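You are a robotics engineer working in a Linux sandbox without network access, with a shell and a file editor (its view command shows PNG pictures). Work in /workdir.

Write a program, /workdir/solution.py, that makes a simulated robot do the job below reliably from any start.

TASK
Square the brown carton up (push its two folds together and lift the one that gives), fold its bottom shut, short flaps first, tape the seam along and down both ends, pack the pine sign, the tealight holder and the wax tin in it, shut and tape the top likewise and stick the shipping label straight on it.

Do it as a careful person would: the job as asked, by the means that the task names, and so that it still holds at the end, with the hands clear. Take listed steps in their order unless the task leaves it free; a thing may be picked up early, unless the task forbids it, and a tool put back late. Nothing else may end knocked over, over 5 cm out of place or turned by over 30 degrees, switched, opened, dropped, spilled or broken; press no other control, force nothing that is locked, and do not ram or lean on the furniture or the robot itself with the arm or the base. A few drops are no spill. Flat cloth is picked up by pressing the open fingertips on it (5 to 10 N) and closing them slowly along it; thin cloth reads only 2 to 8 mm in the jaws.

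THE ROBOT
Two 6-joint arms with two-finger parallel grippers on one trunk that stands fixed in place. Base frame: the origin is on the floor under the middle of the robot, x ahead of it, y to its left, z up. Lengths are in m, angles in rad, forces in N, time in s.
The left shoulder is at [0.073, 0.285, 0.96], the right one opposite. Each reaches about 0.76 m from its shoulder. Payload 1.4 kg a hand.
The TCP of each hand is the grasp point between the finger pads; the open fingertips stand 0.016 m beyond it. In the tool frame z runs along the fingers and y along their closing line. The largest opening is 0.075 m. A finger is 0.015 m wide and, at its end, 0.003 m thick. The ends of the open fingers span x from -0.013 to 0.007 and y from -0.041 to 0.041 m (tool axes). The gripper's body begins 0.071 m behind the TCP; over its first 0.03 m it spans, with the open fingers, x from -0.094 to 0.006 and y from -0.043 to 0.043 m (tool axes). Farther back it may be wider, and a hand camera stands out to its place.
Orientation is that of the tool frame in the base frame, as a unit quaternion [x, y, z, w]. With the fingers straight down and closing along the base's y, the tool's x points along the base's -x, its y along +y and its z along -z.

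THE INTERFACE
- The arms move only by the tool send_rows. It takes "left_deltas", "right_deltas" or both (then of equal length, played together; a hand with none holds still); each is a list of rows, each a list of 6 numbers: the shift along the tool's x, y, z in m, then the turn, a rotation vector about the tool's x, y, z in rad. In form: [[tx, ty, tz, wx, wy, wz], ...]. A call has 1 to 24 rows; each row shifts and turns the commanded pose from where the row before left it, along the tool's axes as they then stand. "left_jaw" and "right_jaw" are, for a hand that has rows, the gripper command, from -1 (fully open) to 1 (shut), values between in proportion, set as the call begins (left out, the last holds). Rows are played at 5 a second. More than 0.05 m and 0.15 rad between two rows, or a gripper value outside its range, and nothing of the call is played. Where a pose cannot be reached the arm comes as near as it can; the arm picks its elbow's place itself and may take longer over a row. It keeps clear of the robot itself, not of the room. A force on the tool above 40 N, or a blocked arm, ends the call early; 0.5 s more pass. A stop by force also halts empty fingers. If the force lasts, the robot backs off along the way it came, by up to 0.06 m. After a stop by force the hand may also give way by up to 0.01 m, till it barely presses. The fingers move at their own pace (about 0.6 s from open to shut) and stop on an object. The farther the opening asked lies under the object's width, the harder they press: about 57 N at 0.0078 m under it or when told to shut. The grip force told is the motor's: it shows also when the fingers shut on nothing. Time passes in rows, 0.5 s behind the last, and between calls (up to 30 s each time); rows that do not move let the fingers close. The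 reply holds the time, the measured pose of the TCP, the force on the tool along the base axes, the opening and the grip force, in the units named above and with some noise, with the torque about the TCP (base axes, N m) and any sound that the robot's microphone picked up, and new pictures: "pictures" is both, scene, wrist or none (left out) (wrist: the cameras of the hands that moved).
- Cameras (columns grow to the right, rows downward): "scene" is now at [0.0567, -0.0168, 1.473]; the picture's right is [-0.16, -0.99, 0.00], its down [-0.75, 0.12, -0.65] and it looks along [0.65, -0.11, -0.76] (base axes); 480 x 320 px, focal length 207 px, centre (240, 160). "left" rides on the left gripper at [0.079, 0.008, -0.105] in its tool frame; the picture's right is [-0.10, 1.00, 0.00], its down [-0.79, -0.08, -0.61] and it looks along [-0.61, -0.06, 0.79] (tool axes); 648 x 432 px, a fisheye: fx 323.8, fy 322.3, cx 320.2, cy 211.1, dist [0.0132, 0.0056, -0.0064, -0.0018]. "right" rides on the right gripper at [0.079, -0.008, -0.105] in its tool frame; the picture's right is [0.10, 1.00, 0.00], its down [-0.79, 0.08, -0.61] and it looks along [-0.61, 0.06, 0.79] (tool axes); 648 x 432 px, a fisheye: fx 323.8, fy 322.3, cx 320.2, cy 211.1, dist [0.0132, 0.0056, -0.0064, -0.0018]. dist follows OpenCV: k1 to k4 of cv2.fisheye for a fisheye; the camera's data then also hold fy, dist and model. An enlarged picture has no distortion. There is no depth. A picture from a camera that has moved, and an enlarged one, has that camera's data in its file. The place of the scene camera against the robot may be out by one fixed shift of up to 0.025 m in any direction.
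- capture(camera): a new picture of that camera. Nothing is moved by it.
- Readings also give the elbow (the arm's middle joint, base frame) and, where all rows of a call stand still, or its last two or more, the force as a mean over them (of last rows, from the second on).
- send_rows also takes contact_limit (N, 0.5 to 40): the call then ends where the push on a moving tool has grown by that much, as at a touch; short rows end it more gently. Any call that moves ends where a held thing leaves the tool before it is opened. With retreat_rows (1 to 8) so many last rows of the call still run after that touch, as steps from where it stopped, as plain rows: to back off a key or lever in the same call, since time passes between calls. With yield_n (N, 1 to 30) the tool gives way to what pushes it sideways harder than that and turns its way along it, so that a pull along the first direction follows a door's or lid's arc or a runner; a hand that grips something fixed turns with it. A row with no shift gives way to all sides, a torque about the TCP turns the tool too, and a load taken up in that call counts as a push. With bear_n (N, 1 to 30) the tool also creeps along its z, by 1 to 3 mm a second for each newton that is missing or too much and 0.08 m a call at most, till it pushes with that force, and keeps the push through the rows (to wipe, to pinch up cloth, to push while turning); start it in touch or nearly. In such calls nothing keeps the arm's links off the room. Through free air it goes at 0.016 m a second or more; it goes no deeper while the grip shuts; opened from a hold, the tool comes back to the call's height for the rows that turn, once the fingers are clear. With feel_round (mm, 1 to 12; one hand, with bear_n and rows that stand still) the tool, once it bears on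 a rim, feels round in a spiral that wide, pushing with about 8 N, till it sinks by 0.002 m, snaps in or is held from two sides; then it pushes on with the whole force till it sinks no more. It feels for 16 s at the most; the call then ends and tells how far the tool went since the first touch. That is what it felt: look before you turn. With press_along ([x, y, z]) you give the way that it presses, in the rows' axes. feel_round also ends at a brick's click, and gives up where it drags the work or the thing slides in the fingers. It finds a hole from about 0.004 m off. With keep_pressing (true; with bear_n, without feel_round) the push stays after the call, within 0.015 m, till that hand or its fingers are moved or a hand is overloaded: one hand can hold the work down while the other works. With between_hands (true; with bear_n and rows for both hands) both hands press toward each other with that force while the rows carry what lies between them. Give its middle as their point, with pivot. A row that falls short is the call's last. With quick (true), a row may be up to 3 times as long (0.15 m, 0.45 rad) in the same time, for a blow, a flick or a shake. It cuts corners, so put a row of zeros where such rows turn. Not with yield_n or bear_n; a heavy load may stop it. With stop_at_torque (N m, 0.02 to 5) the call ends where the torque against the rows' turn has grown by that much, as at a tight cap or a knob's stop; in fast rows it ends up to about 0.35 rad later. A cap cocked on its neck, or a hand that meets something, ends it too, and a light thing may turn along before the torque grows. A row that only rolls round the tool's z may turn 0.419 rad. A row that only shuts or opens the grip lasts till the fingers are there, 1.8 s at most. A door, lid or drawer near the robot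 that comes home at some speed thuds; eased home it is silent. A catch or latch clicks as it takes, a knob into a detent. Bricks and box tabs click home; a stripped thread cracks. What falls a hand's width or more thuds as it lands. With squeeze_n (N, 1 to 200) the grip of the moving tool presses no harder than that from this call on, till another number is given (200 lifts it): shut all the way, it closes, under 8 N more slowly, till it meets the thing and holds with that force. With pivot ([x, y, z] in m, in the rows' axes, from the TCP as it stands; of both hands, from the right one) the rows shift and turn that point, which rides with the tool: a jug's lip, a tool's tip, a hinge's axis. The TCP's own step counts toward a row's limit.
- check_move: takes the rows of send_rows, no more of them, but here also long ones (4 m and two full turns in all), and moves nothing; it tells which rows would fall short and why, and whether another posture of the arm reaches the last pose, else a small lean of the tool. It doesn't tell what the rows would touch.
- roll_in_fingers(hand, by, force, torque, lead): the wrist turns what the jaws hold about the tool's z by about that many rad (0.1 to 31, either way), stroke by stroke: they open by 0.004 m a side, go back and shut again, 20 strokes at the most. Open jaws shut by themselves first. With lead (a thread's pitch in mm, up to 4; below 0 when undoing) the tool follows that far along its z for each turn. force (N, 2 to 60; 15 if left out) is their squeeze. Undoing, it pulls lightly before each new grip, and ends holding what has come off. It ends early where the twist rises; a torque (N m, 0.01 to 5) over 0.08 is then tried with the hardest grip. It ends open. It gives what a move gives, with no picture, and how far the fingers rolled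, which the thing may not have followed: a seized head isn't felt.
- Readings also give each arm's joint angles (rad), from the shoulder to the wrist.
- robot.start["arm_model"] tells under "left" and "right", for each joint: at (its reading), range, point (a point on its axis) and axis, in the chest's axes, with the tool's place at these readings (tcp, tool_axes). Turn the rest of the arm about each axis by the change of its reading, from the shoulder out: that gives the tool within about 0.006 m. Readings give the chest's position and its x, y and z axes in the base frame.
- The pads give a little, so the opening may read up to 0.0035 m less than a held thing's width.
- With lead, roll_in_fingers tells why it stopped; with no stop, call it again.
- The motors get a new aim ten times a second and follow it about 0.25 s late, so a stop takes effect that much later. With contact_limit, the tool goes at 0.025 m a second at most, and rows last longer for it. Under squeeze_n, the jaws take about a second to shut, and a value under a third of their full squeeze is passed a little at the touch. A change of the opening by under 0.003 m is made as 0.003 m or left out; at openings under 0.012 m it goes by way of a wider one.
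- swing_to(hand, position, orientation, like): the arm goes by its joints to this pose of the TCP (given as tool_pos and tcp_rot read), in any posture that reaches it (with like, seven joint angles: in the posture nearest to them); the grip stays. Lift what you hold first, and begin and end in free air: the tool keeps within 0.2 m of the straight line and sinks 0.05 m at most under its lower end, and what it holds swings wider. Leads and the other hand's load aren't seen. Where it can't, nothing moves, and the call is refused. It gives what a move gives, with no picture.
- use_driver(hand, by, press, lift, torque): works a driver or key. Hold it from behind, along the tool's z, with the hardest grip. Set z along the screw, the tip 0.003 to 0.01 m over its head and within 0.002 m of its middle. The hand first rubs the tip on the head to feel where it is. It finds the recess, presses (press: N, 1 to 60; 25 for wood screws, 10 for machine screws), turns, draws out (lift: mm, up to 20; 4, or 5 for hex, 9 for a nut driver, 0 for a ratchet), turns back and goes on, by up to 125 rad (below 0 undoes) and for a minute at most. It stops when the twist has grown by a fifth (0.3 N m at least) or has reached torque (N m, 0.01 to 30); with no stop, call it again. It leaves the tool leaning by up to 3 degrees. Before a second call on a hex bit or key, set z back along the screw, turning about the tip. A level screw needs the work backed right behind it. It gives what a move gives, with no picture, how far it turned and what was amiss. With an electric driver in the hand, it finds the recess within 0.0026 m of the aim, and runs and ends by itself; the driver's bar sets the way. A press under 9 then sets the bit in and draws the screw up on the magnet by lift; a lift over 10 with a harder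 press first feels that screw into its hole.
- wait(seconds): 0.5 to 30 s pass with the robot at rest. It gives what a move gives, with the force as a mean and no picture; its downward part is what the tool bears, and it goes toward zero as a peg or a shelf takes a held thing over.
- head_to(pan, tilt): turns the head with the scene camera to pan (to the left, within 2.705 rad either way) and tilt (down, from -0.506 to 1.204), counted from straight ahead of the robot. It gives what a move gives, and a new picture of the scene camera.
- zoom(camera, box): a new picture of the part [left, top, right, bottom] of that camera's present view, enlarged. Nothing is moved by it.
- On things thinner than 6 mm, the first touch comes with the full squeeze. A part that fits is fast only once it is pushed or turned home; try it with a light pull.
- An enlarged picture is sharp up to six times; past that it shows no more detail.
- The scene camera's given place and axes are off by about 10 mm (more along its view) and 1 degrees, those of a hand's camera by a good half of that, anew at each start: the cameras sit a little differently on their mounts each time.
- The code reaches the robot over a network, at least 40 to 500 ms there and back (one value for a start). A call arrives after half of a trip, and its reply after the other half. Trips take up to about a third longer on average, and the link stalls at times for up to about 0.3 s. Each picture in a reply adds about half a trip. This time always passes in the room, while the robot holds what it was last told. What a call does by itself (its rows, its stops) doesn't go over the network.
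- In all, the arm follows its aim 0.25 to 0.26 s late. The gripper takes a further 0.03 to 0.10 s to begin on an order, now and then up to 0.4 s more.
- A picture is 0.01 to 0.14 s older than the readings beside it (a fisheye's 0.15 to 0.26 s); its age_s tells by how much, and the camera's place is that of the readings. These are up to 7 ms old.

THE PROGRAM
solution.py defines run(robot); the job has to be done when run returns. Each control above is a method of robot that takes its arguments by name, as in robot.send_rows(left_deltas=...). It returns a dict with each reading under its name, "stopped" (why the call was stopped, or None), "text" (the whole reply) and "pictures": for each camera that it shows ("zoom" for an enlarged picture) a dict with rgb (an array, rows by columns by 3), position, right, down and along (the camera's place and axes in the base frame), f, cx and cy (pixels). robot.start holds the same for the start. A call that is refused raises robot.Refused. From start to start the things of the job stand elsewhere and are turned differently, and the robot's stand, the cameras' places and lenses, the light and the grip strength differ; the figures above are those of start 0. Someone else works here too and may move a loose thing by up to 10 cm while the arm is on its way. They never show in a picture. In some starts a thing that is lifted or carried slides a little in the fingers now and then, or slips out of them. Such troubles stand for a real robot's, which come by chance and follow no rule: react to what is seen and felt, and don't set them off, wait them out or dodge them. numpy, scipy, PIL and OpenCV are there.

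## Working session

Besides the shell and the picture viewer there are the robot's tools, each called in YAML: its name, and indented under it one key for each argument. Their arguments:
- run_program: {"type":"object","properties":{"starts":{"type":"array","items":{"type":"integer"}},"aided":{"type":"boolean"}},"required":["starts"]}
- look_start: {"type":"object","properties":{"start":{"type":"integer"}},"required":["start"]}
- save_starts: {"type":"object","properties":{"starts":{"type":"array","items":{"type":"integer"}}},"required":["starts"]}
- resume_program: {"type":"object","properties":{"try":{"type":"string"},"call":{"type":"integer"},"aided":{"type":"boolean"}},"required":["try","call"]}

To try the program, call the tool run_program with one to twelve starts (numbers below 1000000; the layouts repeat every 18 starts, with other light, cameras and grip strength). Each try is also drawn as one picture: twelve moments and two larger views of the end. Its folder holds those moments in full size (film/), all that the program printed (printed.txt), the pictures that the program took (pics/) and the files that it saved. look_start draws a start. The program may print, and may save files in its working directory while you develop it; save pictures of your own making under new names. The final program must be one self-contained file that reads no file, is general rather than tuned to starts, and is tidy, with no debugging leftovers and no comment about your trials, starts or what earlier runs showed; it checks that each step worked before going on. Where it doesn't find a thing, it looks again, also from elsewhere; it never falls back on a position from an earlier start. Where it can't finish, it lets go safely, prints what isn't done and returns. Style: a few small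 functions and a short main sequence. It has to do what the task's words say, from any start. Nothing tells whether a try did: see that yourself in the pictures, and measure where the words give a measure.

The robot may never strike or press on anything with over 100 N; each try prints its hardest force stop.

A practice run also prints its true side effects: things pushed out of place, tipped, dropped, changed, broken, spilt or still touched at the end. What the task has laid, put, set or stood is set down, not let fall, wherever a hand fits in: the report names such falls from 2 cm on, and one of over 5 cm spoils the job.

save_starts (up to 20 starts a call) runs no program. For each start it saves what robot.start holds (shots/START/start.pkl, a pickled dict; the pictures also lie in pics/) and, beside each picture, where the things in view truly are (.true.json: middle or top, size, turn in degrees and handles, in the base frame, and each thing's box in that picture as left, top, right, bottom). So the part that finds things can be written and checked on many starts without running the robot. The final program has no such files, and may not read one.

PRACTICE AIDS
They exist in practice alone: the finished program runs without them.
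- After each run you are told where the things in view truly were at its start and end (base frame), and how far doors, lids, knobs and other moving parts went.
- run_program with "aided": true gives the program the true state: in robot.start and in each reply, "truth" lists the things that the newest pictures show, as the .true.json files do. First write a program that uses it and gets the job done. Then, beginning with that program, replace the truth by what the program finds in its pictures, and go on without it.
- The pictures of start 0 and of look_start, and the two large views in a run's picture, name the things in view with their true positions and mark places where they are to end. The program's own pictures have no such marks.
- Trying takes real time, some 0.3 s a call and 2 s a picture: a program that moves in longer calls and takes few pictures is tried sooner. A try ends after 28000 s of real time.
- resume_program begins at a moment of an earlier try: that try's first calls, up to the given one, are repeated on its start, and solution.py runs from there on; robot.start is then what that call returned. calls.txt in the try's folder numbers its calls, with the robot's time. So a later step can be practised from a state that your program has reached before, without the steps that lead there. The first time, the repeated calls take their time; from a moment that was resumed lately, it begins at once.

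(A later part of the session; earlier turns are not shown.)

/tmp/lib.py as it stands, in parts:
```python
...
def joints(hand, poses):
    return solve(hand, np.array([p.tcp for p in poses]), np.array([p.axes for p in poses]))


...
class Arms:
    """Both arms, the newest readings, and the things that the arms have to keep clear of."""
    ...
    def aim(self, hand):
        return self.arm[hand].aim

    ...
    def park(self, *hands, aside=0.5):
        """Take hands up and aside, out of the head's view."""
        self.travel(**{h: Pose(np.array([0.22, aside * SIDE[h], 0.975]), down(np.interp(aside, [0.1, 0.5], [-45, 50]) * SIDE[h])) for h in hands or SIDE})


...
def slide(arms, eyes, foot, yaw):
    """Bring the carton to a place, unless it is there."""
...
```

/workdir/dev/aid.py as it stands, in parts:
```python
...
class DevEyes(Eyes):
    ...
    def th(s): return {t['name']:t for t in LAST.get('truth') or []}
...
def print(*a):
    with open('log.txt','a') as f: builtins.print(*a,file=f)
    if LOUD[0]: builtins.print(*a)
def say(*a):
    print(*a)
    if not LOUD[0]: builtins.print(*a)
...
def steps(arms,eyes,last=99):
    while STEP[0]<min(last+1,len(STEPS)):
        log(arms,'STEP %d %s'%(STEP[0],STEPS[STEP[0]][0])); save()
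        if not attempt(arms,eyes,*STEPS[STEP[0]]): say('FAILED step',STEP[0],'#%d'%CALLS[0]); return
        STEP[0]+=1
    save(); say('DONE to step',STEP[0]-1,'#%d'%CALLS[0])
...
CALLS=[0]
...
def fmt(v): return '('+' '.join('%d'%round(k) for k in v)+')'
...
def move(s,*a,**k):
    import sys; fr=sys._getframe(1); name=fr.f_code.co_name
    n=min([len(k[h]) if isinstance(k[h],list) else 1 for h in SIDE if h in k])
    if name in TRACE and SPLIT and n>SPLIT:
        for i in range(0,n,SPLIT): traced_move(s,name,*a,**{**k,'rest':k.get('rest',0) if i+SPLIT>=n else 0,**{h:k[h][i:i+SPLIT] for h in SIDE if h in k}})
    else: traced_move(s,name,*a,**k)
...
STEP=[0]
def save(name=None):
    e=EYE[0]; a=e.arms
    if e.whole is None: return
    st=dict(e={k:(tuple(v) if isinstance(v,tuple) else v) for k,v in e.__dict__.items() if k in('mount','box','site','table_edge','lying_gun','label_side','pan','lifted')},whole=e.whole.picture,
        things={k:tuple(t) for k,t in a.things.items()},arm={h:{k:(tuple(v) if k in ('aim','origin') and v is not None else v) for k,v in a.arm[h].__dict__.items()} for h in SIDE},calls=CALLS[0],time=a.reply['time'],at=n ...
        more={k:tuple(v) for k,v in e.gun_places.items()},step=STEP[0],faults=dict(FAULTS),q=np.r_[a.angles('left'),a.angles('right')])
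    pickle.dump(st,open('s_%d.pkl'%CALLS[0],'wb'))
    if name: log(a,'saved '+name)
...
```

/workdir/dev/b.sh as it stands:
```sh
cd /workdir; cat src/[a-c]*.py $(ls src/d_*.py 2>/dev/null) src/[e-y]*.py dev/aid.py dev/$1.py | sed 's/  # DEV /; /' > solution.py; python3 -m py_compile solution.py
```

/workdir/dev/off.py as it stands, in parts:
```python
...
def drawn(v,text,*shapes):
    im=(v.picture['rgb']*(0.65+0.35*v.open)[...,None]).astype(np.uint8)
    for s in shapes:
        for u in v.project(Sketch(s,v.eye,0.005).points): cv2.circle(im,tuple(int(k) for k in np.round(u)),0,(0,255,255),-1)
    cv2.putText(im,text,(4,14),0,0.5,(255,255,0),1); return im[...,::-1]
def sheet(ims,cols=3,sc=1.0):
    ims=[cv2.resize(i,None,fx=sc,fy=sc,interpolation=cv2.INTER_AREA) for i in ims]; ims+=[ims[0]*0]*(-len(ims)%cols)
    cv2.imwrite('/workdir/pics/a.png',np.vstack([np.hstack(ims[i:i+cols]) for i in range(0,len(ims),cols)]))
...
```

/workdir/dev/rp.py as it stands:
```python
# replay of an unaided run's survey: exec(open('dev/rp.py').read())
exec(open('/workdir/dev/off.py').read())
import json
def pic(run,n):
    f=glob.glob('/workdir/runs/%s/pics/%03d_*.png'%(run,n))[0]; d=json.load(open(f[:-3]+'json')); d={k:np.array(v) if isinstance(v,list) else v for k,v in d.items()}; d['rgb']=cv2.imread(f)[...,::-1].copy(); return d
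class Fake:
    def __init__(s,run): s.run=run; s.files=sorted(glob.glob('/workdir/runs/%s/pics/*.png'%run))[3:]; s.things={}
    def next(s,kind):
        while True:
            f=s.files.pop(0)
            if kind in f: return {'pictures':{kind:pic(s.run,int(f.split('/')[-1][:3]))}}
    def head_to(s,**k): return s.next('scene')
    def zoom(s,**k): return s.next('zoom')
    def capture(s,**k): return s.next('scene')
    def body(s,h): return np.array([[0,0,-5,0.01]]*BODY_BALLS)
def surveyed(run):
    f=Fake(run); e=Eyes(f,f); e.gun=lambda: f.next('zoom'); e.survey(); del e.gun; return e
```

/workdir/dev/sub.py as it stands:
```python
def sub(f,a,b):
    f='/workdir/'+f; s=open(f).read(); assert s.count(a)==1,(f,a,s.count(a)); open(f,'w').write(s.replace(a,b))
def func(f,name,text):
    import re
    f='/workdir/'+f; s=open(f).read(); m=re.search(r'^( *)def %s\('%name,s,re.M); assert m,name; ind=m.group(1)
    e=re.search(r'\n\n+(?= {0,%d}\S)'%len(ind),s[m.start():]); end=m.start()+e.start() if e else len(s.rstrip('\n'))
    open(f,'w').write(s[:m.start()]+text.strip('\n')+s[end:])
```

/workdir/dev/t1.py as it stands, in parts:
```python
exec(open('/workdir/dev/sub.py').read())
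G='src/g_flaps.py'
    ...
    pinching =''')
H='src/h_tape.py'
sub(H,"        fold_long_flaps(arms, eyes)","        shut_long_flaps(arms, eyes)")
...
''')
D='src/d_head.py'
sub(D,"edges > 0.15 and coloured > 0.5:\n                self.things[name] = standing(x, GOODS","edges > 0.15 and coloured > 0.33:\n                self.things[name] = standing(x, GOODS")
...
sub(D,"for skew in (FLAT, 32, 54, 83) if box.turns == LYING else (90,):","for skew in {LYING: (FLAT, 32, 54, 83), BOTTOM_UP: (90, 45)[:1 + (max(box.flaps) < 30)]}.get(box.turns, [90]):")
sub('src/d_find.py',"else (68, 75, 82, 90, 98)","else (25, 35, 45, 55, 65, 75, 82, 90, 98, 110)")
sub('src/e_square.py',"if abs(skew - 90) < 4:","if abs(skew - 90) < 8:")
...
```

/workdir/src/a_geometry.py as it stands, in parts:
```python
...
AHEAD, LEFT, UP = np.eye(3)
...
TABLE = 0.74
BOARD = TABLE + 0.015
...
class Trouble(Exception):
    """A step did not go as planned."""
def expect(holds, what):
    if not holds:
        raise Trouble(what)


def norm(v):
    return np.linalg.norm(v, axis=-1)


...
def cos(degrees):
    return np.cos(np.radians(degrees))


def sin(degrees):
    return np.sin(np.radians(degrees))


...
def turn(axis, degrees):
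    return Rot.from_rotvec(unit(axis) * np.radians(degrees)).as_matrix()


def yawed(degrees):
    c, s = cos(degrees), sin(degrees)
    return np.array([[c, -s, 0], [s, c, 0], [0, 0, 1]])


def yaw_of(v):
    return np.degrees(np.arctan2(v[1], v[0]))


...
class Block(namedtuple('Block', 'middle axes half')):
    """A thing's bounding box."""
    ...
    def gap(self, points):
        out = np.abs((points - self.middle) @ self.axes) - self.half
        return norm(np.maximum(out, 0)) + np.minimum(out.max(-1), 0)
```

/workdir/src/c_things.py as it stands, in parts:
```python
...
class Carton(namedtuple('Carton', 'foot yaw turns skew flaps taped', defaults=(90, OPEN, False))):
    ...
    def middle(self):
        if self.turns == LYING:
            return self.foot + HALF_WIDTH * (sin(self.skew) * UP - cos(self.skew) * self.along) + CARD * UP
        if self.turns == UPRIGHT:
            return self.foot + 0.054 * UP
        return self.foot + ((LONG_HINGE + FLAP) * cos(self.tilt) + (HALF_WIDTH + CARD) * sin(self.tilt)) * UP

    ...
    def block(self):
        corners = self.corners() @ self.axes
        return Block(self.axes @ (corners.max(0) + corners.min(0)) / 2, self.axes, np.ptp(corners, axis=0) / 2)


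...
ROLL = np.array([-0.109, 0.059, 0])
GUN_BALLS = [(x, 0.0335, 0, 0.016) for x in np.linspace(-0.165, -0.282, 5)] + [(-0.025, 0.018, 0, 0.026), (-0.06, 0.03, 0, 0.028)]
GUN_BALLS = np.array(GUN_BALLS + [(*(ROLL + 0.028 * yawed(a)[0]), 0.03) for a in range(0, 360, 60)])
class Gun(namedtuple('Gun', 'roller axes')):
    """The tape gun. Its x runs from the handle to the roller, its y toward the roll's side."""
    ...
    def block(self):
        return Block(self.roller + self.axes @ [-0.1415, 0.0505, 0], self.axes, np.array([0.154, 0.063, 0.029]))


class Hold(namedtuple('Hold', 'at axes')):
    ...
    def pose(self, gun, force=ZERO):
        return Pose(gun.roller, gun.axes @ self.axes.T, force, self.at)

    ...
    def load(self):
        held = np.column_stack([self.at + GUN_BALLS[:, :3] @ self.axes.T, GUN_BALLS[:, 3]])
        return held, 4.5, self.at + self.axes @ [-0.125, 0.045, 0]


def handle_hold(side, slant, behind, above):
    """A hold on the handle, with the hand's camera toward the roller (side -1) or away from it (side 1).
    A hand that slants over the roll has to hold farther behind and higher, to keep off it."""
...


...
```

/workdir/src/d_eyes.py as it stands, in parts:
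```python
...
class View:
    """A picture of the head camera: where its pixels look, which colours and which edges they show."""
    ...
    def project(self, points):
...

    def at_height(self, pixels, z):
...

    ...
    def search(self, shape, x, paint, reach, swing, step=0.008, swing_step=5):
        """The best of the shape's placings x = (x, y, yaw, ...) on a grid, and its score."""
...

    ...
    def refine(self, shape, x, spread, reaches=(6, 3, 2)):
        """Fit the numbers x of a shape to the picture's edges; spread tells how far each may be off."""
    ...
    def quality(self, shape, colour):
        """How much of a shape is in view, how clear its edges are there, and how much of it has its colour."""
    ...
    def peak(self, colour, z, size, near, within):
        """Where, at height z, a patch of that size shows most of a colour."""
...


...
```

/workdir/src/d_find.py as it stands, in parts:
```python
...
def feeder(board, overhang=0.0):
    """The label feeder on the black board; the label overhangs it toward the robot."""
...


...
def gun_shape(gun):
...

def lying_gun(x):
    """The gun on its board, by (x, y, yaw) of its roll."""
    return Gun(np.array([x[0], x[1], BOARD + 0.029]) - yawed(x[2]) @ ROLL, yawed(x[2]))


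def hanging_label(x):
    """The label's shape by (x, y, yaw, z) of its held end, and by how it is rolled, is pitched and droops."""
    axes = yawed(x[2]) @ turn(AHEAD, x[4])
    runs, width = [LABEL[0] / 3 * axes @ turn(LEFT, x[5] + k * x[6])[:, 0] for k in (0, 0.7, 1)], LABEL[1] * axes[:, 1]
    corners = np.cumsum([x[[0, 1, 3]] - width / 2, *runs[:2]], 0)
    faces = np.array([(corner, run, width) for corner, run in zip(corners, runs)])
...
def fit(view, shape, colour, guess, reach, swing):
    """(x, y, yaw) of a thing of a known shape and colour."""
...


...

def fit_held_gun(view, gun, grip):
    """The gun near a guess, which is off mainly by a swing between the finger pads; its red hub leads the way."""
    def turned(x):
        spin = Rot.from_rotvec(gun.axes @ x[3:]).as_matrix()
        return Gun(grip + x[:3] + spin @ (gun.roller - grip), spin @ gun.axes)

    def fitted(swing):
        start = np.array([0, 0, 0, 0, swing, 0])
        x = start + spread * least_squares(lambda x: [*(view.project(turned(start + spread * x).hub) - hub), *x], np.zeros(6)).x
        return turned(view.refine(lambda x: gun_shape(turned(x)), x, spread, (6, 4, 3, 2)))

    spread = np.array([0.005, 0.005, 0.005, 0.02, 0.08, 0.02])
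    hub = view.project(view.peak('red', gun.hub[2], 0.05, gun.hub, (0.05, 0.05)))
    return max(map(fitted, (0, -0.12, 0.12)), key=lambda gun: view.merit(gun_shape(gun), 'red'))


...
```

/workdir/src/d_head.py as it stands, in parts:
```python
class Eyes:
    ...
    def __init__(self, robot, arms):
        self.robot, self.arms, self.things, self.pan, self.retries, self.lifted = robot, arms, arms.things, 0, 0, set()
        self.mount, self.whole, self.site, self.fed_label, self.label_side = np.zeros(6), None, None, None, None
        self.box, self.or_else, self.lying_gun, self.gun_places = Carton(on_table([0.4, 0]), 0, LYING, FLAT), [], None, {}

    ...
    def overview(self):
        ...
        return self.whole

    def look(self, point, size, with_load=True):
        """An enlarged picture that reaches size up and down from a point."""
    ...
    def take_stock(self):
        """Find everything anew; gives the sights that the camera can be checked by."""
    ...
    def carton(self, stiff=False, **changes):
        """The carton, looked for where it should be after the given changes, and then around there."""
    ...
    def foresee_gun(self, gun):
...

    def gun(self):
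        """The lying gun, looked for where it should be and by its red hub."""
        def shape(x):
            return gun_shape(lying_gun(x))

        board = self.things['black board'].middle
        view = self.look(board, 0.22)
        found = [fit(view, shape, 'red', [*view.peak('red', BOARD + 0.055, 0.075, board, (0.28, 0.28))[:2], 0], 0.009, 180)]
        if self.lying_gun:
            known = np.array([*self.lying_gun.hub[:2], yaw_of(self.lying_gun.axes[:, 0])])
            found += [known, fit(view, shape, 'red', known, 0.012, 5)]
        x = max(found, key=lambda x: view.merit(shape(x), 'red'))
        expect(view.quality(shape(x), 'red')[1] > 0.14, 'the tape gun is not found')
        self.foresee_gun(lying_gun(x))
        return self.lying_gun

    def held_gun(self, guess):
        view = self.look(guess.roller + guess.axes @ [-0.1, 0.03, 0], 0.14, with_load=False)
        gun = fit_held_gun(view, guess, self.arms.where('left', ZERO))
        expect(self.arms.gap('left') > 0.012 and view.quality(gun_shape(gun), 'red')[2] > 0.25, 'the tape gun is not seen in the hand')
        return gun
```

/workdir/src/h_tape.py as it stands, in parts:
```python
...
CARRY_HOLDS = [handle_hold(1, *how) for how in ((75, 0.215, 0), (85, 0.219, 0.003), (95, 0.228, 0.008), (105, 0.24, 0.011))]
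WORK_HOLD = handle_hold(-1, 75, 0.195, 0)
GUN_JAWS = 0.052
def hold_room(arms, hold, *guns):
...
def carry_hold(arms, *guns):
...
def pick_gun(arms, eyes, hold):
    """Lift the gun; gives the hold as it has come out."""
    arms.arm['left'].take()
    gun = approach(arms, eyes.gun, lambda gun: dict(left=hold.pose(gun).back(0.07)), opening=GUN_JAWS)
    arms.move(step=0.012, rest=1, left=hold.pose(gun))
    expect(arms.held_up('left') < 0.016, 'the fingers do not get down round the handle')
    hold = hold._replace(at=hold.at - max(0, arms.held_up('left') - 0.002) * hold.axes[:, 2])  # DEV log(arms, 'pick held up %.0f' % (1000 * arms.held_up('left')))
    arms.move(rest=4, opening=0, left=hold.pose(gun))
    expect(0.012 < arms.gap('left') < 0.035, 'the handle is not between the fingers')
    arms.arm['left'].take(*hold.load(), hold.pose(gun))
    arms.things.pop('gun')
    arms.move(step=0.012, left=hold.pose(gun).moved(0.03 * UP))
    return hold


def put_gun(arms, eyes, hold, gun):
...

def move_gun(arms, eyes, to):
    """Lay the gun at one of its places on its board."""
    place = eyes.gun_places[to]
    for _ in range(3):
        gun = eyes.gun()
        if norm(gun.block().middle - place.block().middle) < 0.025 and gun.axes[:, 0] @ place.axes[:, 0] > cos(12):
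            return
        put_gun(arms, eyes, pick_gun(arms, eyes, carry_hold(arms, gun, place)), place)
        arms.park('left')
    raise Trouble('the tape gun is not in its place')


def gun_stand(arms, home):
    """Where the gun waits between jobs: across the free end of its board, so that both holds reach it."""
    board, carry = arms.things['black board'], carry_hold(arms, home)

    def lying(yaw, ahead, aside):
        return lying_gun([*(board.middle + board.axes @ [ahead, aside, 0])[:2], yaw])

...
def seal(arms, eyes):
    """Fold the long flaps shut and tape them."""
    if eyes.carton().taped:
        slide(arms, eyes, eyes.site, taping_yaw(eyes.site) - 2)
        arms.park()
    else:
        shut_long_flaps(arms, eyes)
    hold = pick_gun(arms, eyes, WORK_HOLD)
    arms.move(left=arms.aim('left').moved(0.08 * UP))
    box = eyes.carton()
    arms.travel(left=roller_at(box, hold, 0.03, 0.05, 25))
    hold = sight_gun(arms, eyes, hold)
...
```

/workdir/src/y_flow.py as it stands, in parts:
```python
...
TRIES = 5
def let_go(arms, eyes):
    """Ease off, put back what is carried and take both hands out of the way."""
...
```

View /workdir/runs/251_start2019/film/11_1215s.png

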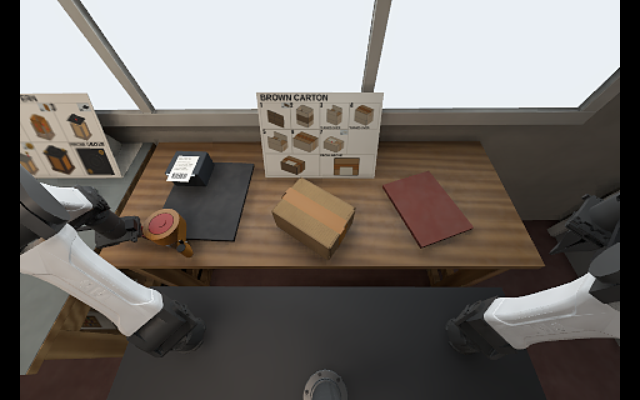

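```bash
cd /workdir && cp -r src src_bak251 && grep -n "def turn\b\|def turn(\|def yawed\|def yaw_of\|def wrap" -A3 src/a_geometry.py && cat > /tmp/e.py <<'E'
exec(open('/workdir/dev/sub.py').read())
func('src/d_find.py','lying_gun','''def lying_gun(x):
    """The gun by (x, y, yaw) of its roll; one that does not lie flat on its board has a rise, a pitch and a roll too."""
    rise, pitch, roll = (*x[3:], 0, 0, 0)[:3]
    axes = yawed(x[2]) @ turn(LEFT, pitch) @ turn(AHEAD, roll)
    return Gun(np.array([x[0], x[1], BOARD + 0.029 + rise]) - axes @ ROLL, axes)


def lying_gun_shape(x):
    return gun_shape(lying_gun(x))
''')
sub('src/d_find.py','''def fit_held_gun(''','''def fit_stray_gun(view, hub, things):
    """The gun wherever it has come to rest, flat or aslant, from the pixel of its red hub."""
    def guess(rise, *tilt):
        return np.array([*view.at_height(hub, BOARD + 0.055 + rise)[:2], 0, rise, *tilt])

    def flat(rise):
        x = fit(view, lambda x: lying_gun_shape([*x, rise]), 'red', guess(rise)[:3], 0.012, 180)
        return lying_gun([*x, rise])

    def aslant(*how):
        x = view.search(lying_gun_shape, guess(*how), paint, 0.012, 180, 0.006)[0]
        return lying_gun(view.refine(lying_gun_shape, x, [0.02, 0.02, 5, 0.02, 8, 8], (8, 6, 4, 3, 2)))

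    def merit(gun):
        body = gun.roller + GUN_BALLS[:, :3] @ gun.axes.T
        afloat = (np.min([body[:, 2] - TABLE, *(thing.gap(body) for thing in things)], 0) - GUN_BALLS[:, 3]).min()
        return view.merit(gun_shape(gun), 'red') * (1.12 if gun.axes[2, 2] > cos(0.1) else 1) / (1 + (afloat / 0.03) ** 2)

    paint, tilts = view.paint('red'), [(0, 0), *((25 * cos(a), 25 * sin(a)) for a in range(0, 360, 60))]
    found = [flat(top - BOARD) for top in (TABLE, *(thing.middle[2] + thing.half[2] for thing in things))]
    return max(found + [aslant(rise, *tilt) for rise in (0, 0.035, 0.07, 0.11) for tilt in tilts], key=merit)


def fit_held_gun(''')
s=open('src/d_head.py').read(); a=s.index('    def gun(self):'); b=s.index('    def held_gun(')
open('src/d_head.py','w').write(s[:a]+'''    def gun(self):
        """The lying gun, looked for where it should be and by its red hub; then on the whole left of the table."""
        board, known = self.things['black board'].middle, self.lying_gun
        view = self.look((board + known.block().middle) / 2 if known else board, 0.22)
        guesses = [([*view.peak('red', BOARD + 0.055, 0.075, board, (0.28, 0.28))[:2], 0], 0.009, 180)]
        guesses += [([*known.hub[:2], yaw_of(known.axes[:, 0])], 0.012, 5)] if known else []
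        found = [lying_gun(fit(view, lying_gun_shape, 'red', *guess)) for guess in guesses] + [known] * bool(known)
        gun = max(found, key=lambda gun: view.merit(gun_shape(gun), 'red'))
        if known and (norm(gun.hub - known.hub) > 0.02 or view.quality(gun_shape(gun), 'red')[1] < 0.15):
            hub = self.overview().peak('red', BOARD + 0.055, 0.075, (0.48, 0.32), (0.3, 0.45))
            view = self.look(hub, 0.22)
            supports = [self.things['black board'], feeder(self.things['black board']), self.box.block()]
            gun = fit_stray_gun(view, view.project(view.peak('red', hub[2], 0.075, hub, (0.06, 0.06))), supports)
        expect(view.quality(gun_shape(gun), 'red')[1] > 0.14, 'the tape gun is not found')
        self.foresee_gun(gun)
        return gun

'''+s[b:])
sub('src/h_tape.py','''WORK_HOLD = handle_hold''','''CARRY_HOLDS += [handle_hold(-1, slant, 0.205, 0) for slant in (75, 90, 105, 60)]
WORK_HOLD = handle_hold''')
sub('src/h_tape.py','''    arms.move(step=0.012, rest=1, left=hold.pose(gun))
''','''    expect(joints('left', [hold.pose(gun)])[1][0] > -0.15, 'the handle is out of reach')
    arms.move(step=0.012, rest=1, left=hold.pose(gun))
''')
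func('src/h_tape.py','move_gun','''def move_gun(arms, eyes, to):
    """Lay the gun at one of its places on its board; by way of its stand if no one hold will do."""
    def lies_at(place):
        return norm(gun.block().middle - place.block().middle) < 0.025 and gun.axes[:, 0] @ place.axes[:, 0] > cos(12)

    def ease(place):
        return min(0.005, hold_room(arms, carry_hold(arms, gun, place), gun, place))

    goal, stand = eyes.gun_places[to], eyes.gun_places['stand']
    for _ in range(4):
        gun = eyes.gun()
        if lies_at(goal):
            return
        place = goal if lies_at(stand) else max((goal, stand), key=ease)
        put_gun(arms, eyes, pick_gun(arms, eyes, carry_hold(arms, gun, place)), place)
        arms.park('left')
    raise Trouble('the tape gun is not in its place')
''')
sub('src/h_tape.py','''    if eyes.carton().taped:
        slide(''','''    if eyes.retries:
        move_gun(arms, eyes, 'stand')
    if eyes.carton().taped:
        slide(''')
E
python3 /tmp/e.py && grep -n "def block" -B1 -A6 src/c_things.py | head -30; grep -n "def gap" -A6 src/*.py | head -20; cat dev/m4.py; cat > dev/g1.py <<'E'
exec(open('/workdir/dev/rp.py').read())
import time
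ims=[]
for run,ns in (('251_start2019',(594,609,612)),('251_start2023',(311,345,347,359,375,401))):
    mount,things,wp=pickle.load(open('/tmp/%s.pkl'%run,'rb')); w=View(wp,mount); b=Block(*things['black board'])
    for n in ns:
        v=View(pic(run,n),mount,w); t=time.time()
        g=fit_stray_gun(v,v.project(v.peak('red',BOARD+0.055,0.075,b.middle,(0.28,0.28))),[b,feeder(b)])
        print(n,g.hub,Rot.from_matrix(g.axes).as_euler('ZYX',degrees=True).round(),np.round(v.quality(gun_shape(g),'red'),2),round(time.time()-t,1)); ims.append(drawn(v,str(n),gun_shape(g)))
sheet(ims,3,1.0)
E
python3 dev/g1.py
```

```text
49:def wrap(degrees, period=360):
50-    return (degrees + period / 2) % period - period / 2
51-
52-
53:def turn(axis, degrees):
54-    return Rot.from_rotvec(unit(axis) * np.radians(degrees)).as_matrix()
55-
56-
57:def yawed(degrees):
58-    c, s = cos(degrees), sin(degrees)
59-    return np.array([[c, -s, 0], [s, c, 0], [0, 0, 1]])
60-
--
62:def yaw_of(v):
63-    return np.degrees(np.arctan2(v[1], v[0]))
64-
65-
69-
70:    def block(self):
71-        corners = self.corners() @ self.axes
72-        return Block(self.axes @ (corners.max(0) + corners.min(0)) / 2, self.axes, np.ptp(corners, axis=0) / 2)
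73-
74-
75-ROLLER = 0.012
76-ROLL = np.array([-0.109, 0.059, 0])
--
87-
88:    def block(self):
89-        return Block(self.roller + self.axes @ [-0.1415, 0.0505, 0], self.axes, np.array([0.154, 0.063, 0.029]))
90-
91-
92-class Hold(namedtuple('Hold', 'at axes')):
93-    """The gun's roller and axes in the tool's axes."""
94-
src/a_geometry.py:100:    def gap(self, points):
src/a_geometry.py-101-        out = np.abs((points - self.middle) @ self.axes) - self.half
src/a_geometry.py-102-        return norm(np.maximum(out, 0)) + np.minimum(out.max(-1), 0)
src/a_geometry.py-103-
src/a_geometry.py-104-
--
src/b_arms.py:183:    def gap(self, hand):
src/b_arms.py-184-        return self.reply[hand + '_finger_gap']
src/b_arms.py-185-
src/b_arms.py-186-    def body(self, hand):
src/b_arms.py-187-        return self.arm[hand].balls(self.angles(hand))
src/b_arms.py-188-
src/b_arms.py-189-    def move(self, step=0.03, rest=0, opening=None, **ways):
TRACE=set(); SHOW='zoom'; TRIES=3
DROP=[None]; DROPPED=[0]; _pl=Arms.play
def play(s,aims,jaws):
    if DROP[0] is None or s.arm['right'].origin is None or 'right' not in aims[0]: return _pl(s,aims,jaws)
    if DROP[0]>=len(aims): DROP[0]-=len(aims); return _pl(s,aims,jaws)
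    n=DROP[0]; DROP[0]=None
    if n: _pl(s,aims[:n],jaws)
    _pl(s,(aims[n:]+aims[-1:]*3)[:3],{'right':0.075}); _pl(s,[{'right':s.aim('right')}]*4,{'right':0})
    DROPPED[0]=1; raise Trouble('dropped')
Arms.play=play
def where(eyes,name):
    eyes.look(eyes.box.middle+np.array([0,-0.2,0]),0.3); t=eyes.th().get(name)
    return '%s tilt %s'%(fmt(1000*(np.array(t['centre'])-eyes.box.foot)),t['tilt']) if t else 'unseen'
def drops(arms,eyes,names,many=3):
    rng=np.random.default_rng(int(1e4*abs(arms.reply['right_force'][0]))+CALLS[0])
    for name in names:
        left,count,line=many,0,name[:4]+':'
        while count<4:
            n=DROP[0]=int(rng.integers(3,17)) if left else None; eyes.retries=count
            try:
                if count: let_go(arms,eyes); eyes.take_stock(); log(arms,'> again '+name+' '+where(eyes,name)); save(); line+=' #%d'%CALLS[0]
                DROPPED[0]=0; pack(arms,eyes,name); line+=(' FELL IN ' if DROPPED[0] else ' packed ')+where(eyes,name); break
            except Exception as t:
                if 'dropped' in str(t): left-=1; count=1; line+=' D%d'%n
                else: count+=1; line+=' [%s]'%str(t)[:34]; DROP[0]=None; LOUD0=LOUD[0]; import traceback; print(traceback.format_exc()[-500:]); overlay(eyes.look(eyes.box.middle+np.array([0,-0.2,0]),0.25),'trouble')
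        DROP[0]=None; say(line+(' FAILED' if count>=4 else ''))
        if count>=4: let_go(arms,eyes); eyes.take_stock()
def main(arms,eyes):
    steps(arms,eyes,8)
    if STEP[0]==9: drops(arms,eyes,GOODS,2)
594 [0.412 0.508 0.81 ] [-58.   0.   0.] [0.9  0.27 0.84] 1.5
609 [0.365 0.502 0.81 ] [-99.   0.   0.] [0.87 0.27 0.76] 1.4
612 [0.365 0.501 0.81 ] [-99.   0.   0.] [0.89 0.2  0.46] 1.4
311 [0.415 0.348 0.81 ] [-74.   0.   0.] [0.97 0.29 0.87] 1.5
345 [0.535 0.317 0.885] [-27.   0.   0.] [1.   0.3  0.87] 1.4
347 [0.535 0.318 0.885] [-21.   0.   0.] [1.   0.26 0.9 ] 1.4
359 [0.562 0.308 0.885] [-10.   0.   0.] [0.99 0.28 0.91] 1.4
375 [0.562 0.307 0.885] [-10.   0.   0.] [0.98 0.27 0.92] 1.5
401 [0.572 0.302 0.885] [7. 0. 0.] [0.94 0.27 0.95] 1.4
```

View /workdir/pics/a.png

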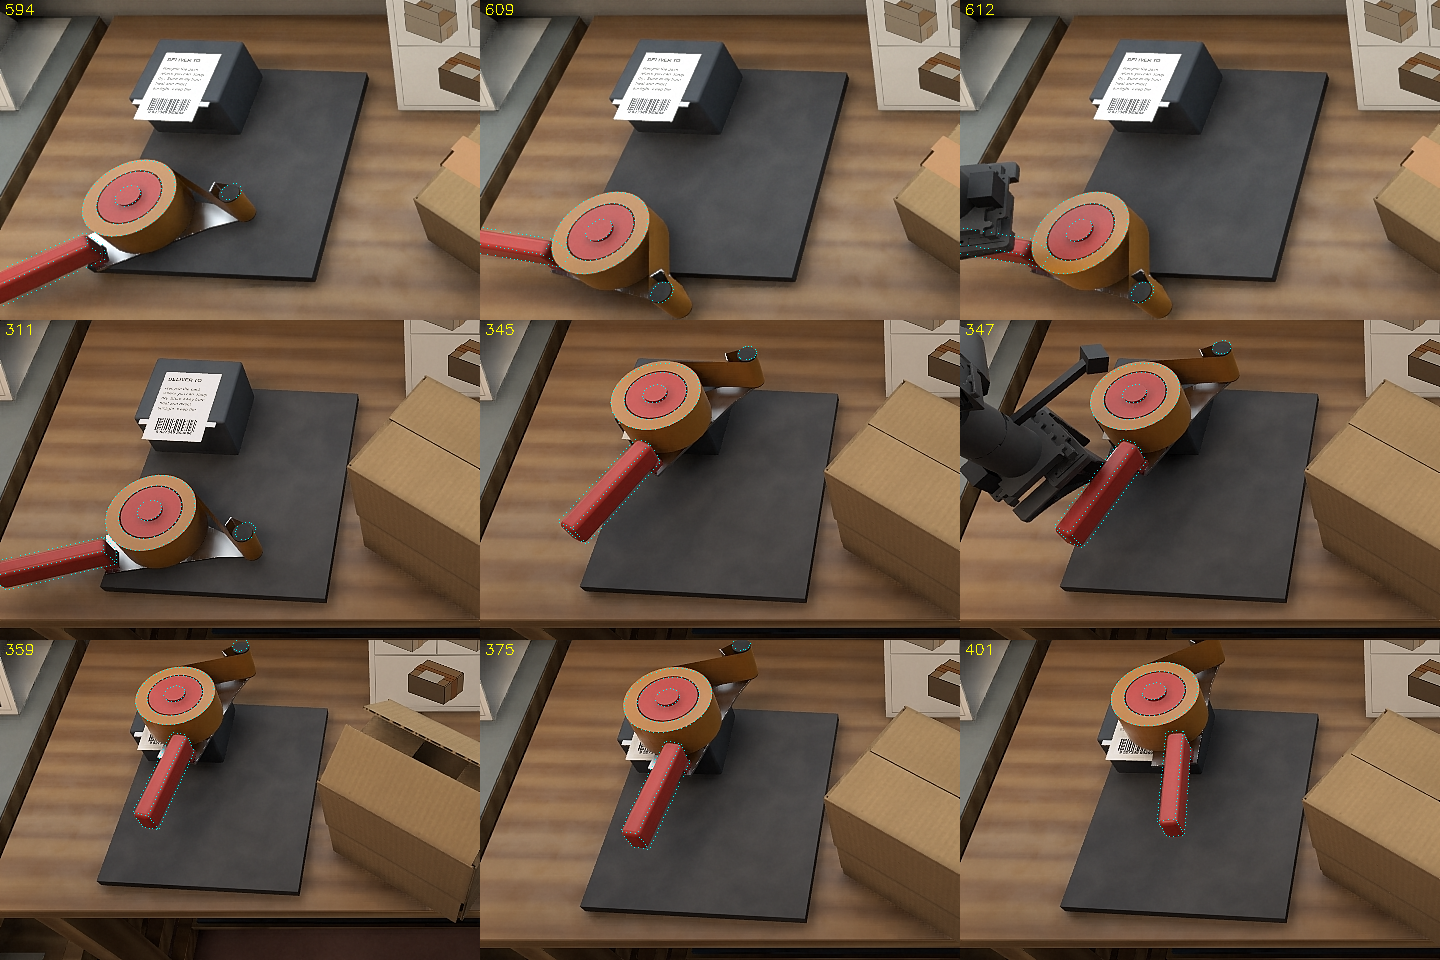

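```bash
cd /workdir && cat > /tmp/e.py <<'E'
exec(open('/workdir/dev/sub.py').read())
sub('src/d_head.py','''        if known and (norm(gun.hub''','''        if self.gun_places and (norm(gun.hub''')
E
python3 /tmp/e.py; cat > dev/m5.py <<'E'
TRACE=set(); SHOW='zoom'; TRIES=3
DROP=[None]; _pl=Arms.play
def play(s,aims,jaws):
    if DROP[0] is None or s.arm['left'].origin is None or 'left' not in aims[0]: return _pl(s,aims,jaws)
    if DROP[0]>=len(aims): DROP[0]-=len(aims); return _pl(s,aims,jaws)
    n=DROP[0]; DROP[0]=None
    if n: _pl(s,aims[:n],jaws)
    _pl(s,(aims[n:]+aims[-1:]*3)[:3],{'left':0.075}); _pl(s,[{'left':s.aim('left')}]*4,{'left':0})
    raise Trouble('dropped')
Arms.play=play
def where(eyes):
    eyes.look(eyes.things['black board'].middle-np.array([0,0.08,0]),0.3); t=eyes.th().get('red tape gun')
    return '%s y%s t%s'%(fmt(1000*(np.array(t['centre'])-eyes.things['black board'].middle)),t['yaw'],t['tilt']) if t else 'unseen'
def drops(arms,eyes,title,many,rows,step,*what):
    rng=np.random.default_rng(int(1e4*abs(arms.reply['right_force'][0]))+CALLS[0])
    left,count,line=many,0,title+':'
    while count<4:
        n=DROP[0]=int(rng.integers(*rows)) if left and not count else None; eyes.retries=count
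        try:
            if count:
                let_go(arms,eyes); line+=' #%d %s'%(CALLS[0],where(eyes)); save(); eyes.take_stock()
                if left: move_gun(arms,eyes,'stand'); count=0; line+=' ok'; continue
            step(arms,eyes,*what); eyes.or_else=[]; line+=' done'; break
        except Exception as t:
            if 'dropped' in str(t): left-=1; count=1; line+=' D%d'%n
            else: count+=1; line+=' [%s]'%str(t)[:34]; DROP[0]=None; import traceback; print(traceback.format_exc()[-500:])
    DROP[0]=None; say(line+(' FAILED' if count>=4 else ''))
    return count<4
def main(arms,eyes):
    steps(arms,eyes,5)
    if STEP[0]==6 and drops(arms,eyes,'seal',3,(5,21),seal): drops(arms,eyes,'home',1,(4,12),move_gun,'home')
E
sh dev/b.sh m5
```

```text
(no output)
```

run_program:
  starts: [426,428,429,431,433,434,435,437,439,440,441,442]
  aided: true

```text
start 426: the program ran to its end; ended at 748 s after 359 calls; force stops 0; side effects: none; picture: runs/252_start426/film.png
truly, at the start (base frame, m): pine sign middle [0.435, -0.473, 0.764], turned 84.0 degrees; brown carton inside top [0.381, -0.047, 0.818], turned -86.0 degrees; tealight holder middle [0.561, -0.439, 0.775], turned 78.0 degrees; wax tin middle [0.548, -0.537, 0.769], turned 82.0 degrees; shipping label middle [0.562, 0.39, 0.83], turned -100.0 degrees; brown carton left bottom flap middle [0.338, -0.02, 0.748], turned to 0.0 degrees (shut 90.0, open 0.0); brown carton front bottom flap middle [0.337, -0.051, 0.742], turned to 0.0 degrees (shut 90.0, open 0.0); brown carton left wall middle [0.423, -0.014, 0.748], turned to 2.0 degrees (shut 90.0, open 0.0); brown carton back bottom flap middle [0.347, -0.2, 0.751], turned to 0.0 degrees (shut 90.0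, open 0.0); brown carton left top flap middle [0.508, -0.008, 0.748], turned to 0.0 degrees (shut 90.0, open 0.0); brown carton front top flap middle [0.514, -0.038, 0.742], turned to 0.0 degrees (shut 90.0, open 0.0); brown carton right bottom flap middle [0.353, -0.23, 0.744], turned to -0.0 degrees (shut 90.0, open 0.0); brown carton back wall middle [0.436, -0.194, 0.751], turned to 178.0 degrees (shut 90.0, open 0.0); red tape gun middle [0.468, 0.264, 0.784], turned -10.0 degrees; brown carton back top flap middle [0.525, -0.187, 0.751], turned to 0.0 degrees (shut 90.0, open 0.0); red work board middle [0.505, -0.482, 0.747], turned 82.0 degrees
truly, at the end (base frame, m): brown carton middle [0.318, 0.062, 0.866], turned -121.0 degrees; pine sign middle [0.435, -0.473, 0.764], turned 84.0 degrees; brown carton inside top [0.384, 0.022, 0.911], turned -121.0 degrees; tealight holder middle [0.561, -0.439, 0.775], turned 78.0 degrees; wax tin middle [0.548, -0.537, 0.769], turned 82.0 degrees; shipping label middle [0.562, 0.39, 0.83], turned -100.0 degrees; red work board middle [0.505, -0.482, 0.747], turned 82.0 degrees; black work board middle [0.486, 0.33, 0.747], turned -100.0 degrees; red tape gun middle [0.483, 0.192, 0.781], turned 120.0 degrees; label feeder middle [0.587, 0.386, 0.792], turned -100.0 degrees
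truly, parts that move: brown carton left bottom flap turns from 90 (shut) to 0 (open) degrees: 0 at the start, -44.4 to 172 on the way, 94.7 at the end; brown carton front bottom flap turns from 90 (shut) to 0 (open) degrees: 0 at the start, -1 to 90.8 on the way, 53.9 at the end; brown carton left wall turns from 90 (shut) to 0 (open) degrees: 2 at the start, 2 to 135 on the way, 87.7 at the end; brown carton back bottom flap turns from 90 (shut) to 0 (open) degrees: 0 at the start, -11.1 to 90.8 on the way, 58.8 at the end; brown carton left top flap turns from 90 (shut) to 0 (open) degrees: 0 at the start, 0 to 0 on the way, -0 at the end; brown carton front top flap turns from 90 (shut) to 0 (open) degrees: 0 at the start, -0.8 to 4.7 on the way, 0.4 at the end; brown carton right bottom flap turns from 90 (shut) to 0 (open) degrees: -0 at the start, -43.6 to 172 on the way, 97.9 at the end; brown carton back wall turns from 90 (shut) to 0 (open) degrees: 178 at the start, 45 to 178 on the way, 92.3 at the end
DONE to step 5 #210
seal: D8 #272 (-75 90 37) y-62.0 t0 ok D20 #326 (-4 -138 34) y120.0 t172 [the tape gun is not found] #338 (-3 -138 34) y120.0 t172 [the tape gun is not found] #350 (-3 -138 34) y120.0 t172 [the tape gun is not found] FAILED

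start 428: the program ran to its end; ended at 536 s after 302 calls; force stops 0; side effects: none; picture: runs/252_start428/film.png
truly, at the start (base frame, m): pine sign middle [0.267, -0.421, 0.764], turned 57.0 degrees; brown carton inside top [0.285, -0.005, 0.818], turned -90.0 degrees; tealight holder middle [0.394, -0.45, 0.775], turned 51.0 degrees; wax tin middle [0.337, -0.53, 0.769], turned 55.0 degrees; shipping label middle [0.405, 0.357, 0.83], turned -90.0 degrees; brown carton left bottom flap middle [0.245, 0.025, 0.748], turned to 0.0 degrees (shut 90.0, open 0.0); brown carton left wall middle [0.33, 0.025, 0.748], turned to 2.0 degrees (shut 90.0, open 0.0); brown carton right wall middle [0.33, -0.185, 0.744], turned to 2.0 degrees (shut 90.0, open 0.0); brown carton front bottom flap middle [0.241, -0.005, 0.742], turned to 0.0 degrees (shut 90.0, open 0.0); brown carton back wall middle [0.33, -0.155, 0.751], turned to 178.0 degrees (shut 90.0, open 0.0); red work board middle [0.324, -0.462, 0.747], turned 55.0 degrees; brown carton right bottom flap middle [0.245, -0.185, 0.744], turned to -0.0 degrees (shut 90.0, open 0.0); brown carton back top flap middle [0.419, -0.155, 0.751], turned to 0.0 degrees (shut 90.0, open 0.0); brown carton back bottom flap middle [0.241, -0.155, 0.751], turned to 0.0 degrees (shut 90.0, open 0.0); brown carton left top flap middle [0.415, 0.025, 0.748], turned to 0.0 degrees (shut 90.0, open 0.0); red tape gun middle [0.334, 0.217, 0.784], turned 0.0 degrees
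truly, at the end (base frame, m): brown carton middle [0.283, 0.028, 0.866], turned -125.0 degrees; pine sign middle [0.267, -0.421, 0.764], turned 57.0 degrees; brown carton inside top [0.346, -0.016, 0.911], turned -125.0 degrees; tealight holder middle [0.394, -0.45, 0.775], turned 51.0 degrees; wax tin middle [0.337, -0.53, 0.769], turned 55.0 degrees; shipping label middle [0.405, 0.357, 0.83], turned -90.0 degrees; red work board middle [0.324, -0.462, 0.747], turned 55.0 degrees; label feeder middle [0.431, 0.357, 0.792], turned -90.0 degrees; black work board middle [0.34, 0.285, 0.747], turned -90.0 degrees; scrap tray middle [0.358, 0.81, 0.752], turned -90.0 degrees; brown carton right wall middle [0.283, -0.105, 0.866], turned to 87.8 degrees (shut 90.0, open 0.0); brown carton right bottom flap middle [0.306, -0.075, 0.908], turned to 97.1 degrees (shut 90.0, open 0.0); brown carton right top flap middle [0.283, -0.105, 0.782], turned to 0.0 degrees (shut 90.0, open 0.0)
truly, parts that move: brown carton left bottom flap turns from 90 (shut) to 0 (open) degrees: 0 at the start, -44.5 to 172 on the way, 93 at the end; brown carton left wall turns from 90 (shut) to 0 (open) degrees: 2 at the start, 2 to 135 on the way, 88 at the end; brown carton right wall turns from 90 (shut) to 0 (open) degrees: 2 at the start, 2 to 135 on the way, 87.8 at the end; brown carton front bottom flap turns from 90 (shut) to 0 (open) degrees: 0 at the start, -1.5 to 90.7 on the way, 53.9 at the end; brown carton back wall turns from 90 (shut) to 0 (open) degrees: 178 at the start, 45 to 178 on the way, 92 at the end; brown carton right bottom flap turns from 90 (shut) to 0 (open) degrees: -0 at the start, -43.6 to 172 on the way, 97.1 at the end; brown carton back top flap turns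 from 90 (shut) to 0 (open) degrees: 0 at the start, -0.2 to 1.3 on the way, 1.1 at the end; brown carton back bottom flap turns from 90 (shut) to 0 (open) degrees: 0 at the start, -12.7 to 90.5 on the way, 55.6 at the end
DONE to step 5 #208
seal: D16 #269 unseen [the tape gun is not found] #281 unseen [the tape gun is not found] #293 unseen [the tape gun is not found] FAILED

start 429: the program ran to its end; ended at 732 s after 351 calls; force stops 0; side effects: none; picture: runs/252_start429/film.png
truly, at the start (base frame, m): pine sign middle [0.345, -0.432, 0.764], turned 2.0 degrees; brown carton inside top [0.26, -0.012, 0.818], turned -92.0 degrees; tealight holder middle [0.395, -0.552, 0.775], turned -4.0 degrees; wax tin middle [0.297, -0.551, 0.769], turned 0.0 degrees; shipping label middle [0.42, 0.341, 0.83], turned -89.0 degrees; brown carton left wall middle [0.306, 0.016, 0.748], turned to 2.0 degrees (shut 90.0, open 0.0); brown carton left bottom flap middle [0.221, 0.019, 0.748], turned to 0.0 degrees (shut 90.0, open 0.0); brown carton front bottom flap middle [0.216, -0.011, 0.742], turned to 0.0 degrees (shut 90.0, open 0.0); brown carton left top flap middle [0.391, 0.013, 0.748], turned to 0.0 degrees (shut 90.0, open 0.0); brown carton front top flap middle [0.394, -0.017, 0.742], turned to 0.0 degrees (shut 90.0, open 0.0); brown carton back wall middle [0.299, -0.164, 0.751], turned to 178.0 degrees (shut 90.0, open 0.0); red work board middle [0.345, -0.502, 0.747], turned 0.0 degrees; brown carton back bottom flap middle [0.211, -0.16, 0.751], turned to 0.0 degrees (shut 90.0, open 0.0); red tape gun middle [0.351, 0.2, 0.784], turned 1.0 degrees; brown carton back top flap middle [0.388, -0.167, 0.751], turned to 0.0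 degrees (shut 90.0, open 0.0); brown carton right wall middle [0.298, -0.194, 0.744], turned to 2.0 degrees (shut 90.0, open 0.0)
truly, at the end (base frame, m): brown carton middle [0.261, -0.005, 0.866], turned -120.0 degrees; pine sign middle [0.345, -0.432, 0.764], turned 2.0 degrees; brown carton inside top [0.327, -0.043, 0.911], turned -120.0 degrees; tealight holder middle [0.395, -0.552, 0.775], turned -4.0 degrees; wax tin middle [0.297, -0.551, 0.769], turned 0.0 degrees; shipping label middle [0.42, 0.341, 0.83], turned -89.0 degrees; red work board middle [0.345, -0.502, 0.747], turned 0.0 degrees; label feeder middle [0.446, 0.342, 0.792], turned -89.0 degrees; black work board middle [0.356, 0.268, 0.747], turned -89.0 degrees; brown carton right wall middle [0.272, -0.139, 0.866], turned to 87.4 degrees (shut 90.0, open 0.0); brown carton right bottom flap middle [0.292, -0.107, 0.908], turned to 98.3 degrees (shut 90.0, open 0.0); brown carton right top flap middle [0.272, -0.138, 0.782], turned to 0.1 degrees (shut 90.0, open 0.0)
truly, parts that move: brown carton left wall turns from 90 (shut) to 0 (open) degrees: 2 at the start, 2 to 135 on the way, 87.4 at the end; brown carton left bottom flap turns from 90 (shut) to 0 (open) degrees: 0 at the start, -44.2 to 172 on the way, 94.5 at the end; brown carton front bottom flap turns from 90 (shut) to 0 (open) degrees: 0 at the start, 0 to 90.6 on the way, 54.5 at the end; brown carton left top flap turns from 90 (shut) to 0 (open) degrees: 0 at the start, 0 to 0.3 on the way, 0.3 at the end; brown carton front top flap turns from 90 (shut) to 0 (open) degrees: 0 at the start, -1.6 to 4.6 on the way, -0.1 at the end; brown carton back wall turns from 90 (shut) to 0 (open) degrees: 178 at the start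, 45 to 178 on the way, 92.6 at the end; brown carton back bottom flap turns from 90 (shut) to 0 (open) degrees: 0 at the start, -8.6 to 90.7 on the way, 54.2 at the end; brown carton back top flap turns from 90 (shut) to 0 (open) degrees: 0 at the start, -0.4 to 2.3 on the way, 1.4 at the end
DONE to step 5 #225
seal: D5 #283 (-84 50 37) y-93.0 t0 ok D14 #318 unseen [the tape gun is not found] #330 unseen [the tape gun is not found] #342 unseen [the tape gun is not found] FAILED

start 431: the program ran to its end; ended at 724 s after 418 calls; force stops 0; side effects: none; picture: runs/252_start431/film.png
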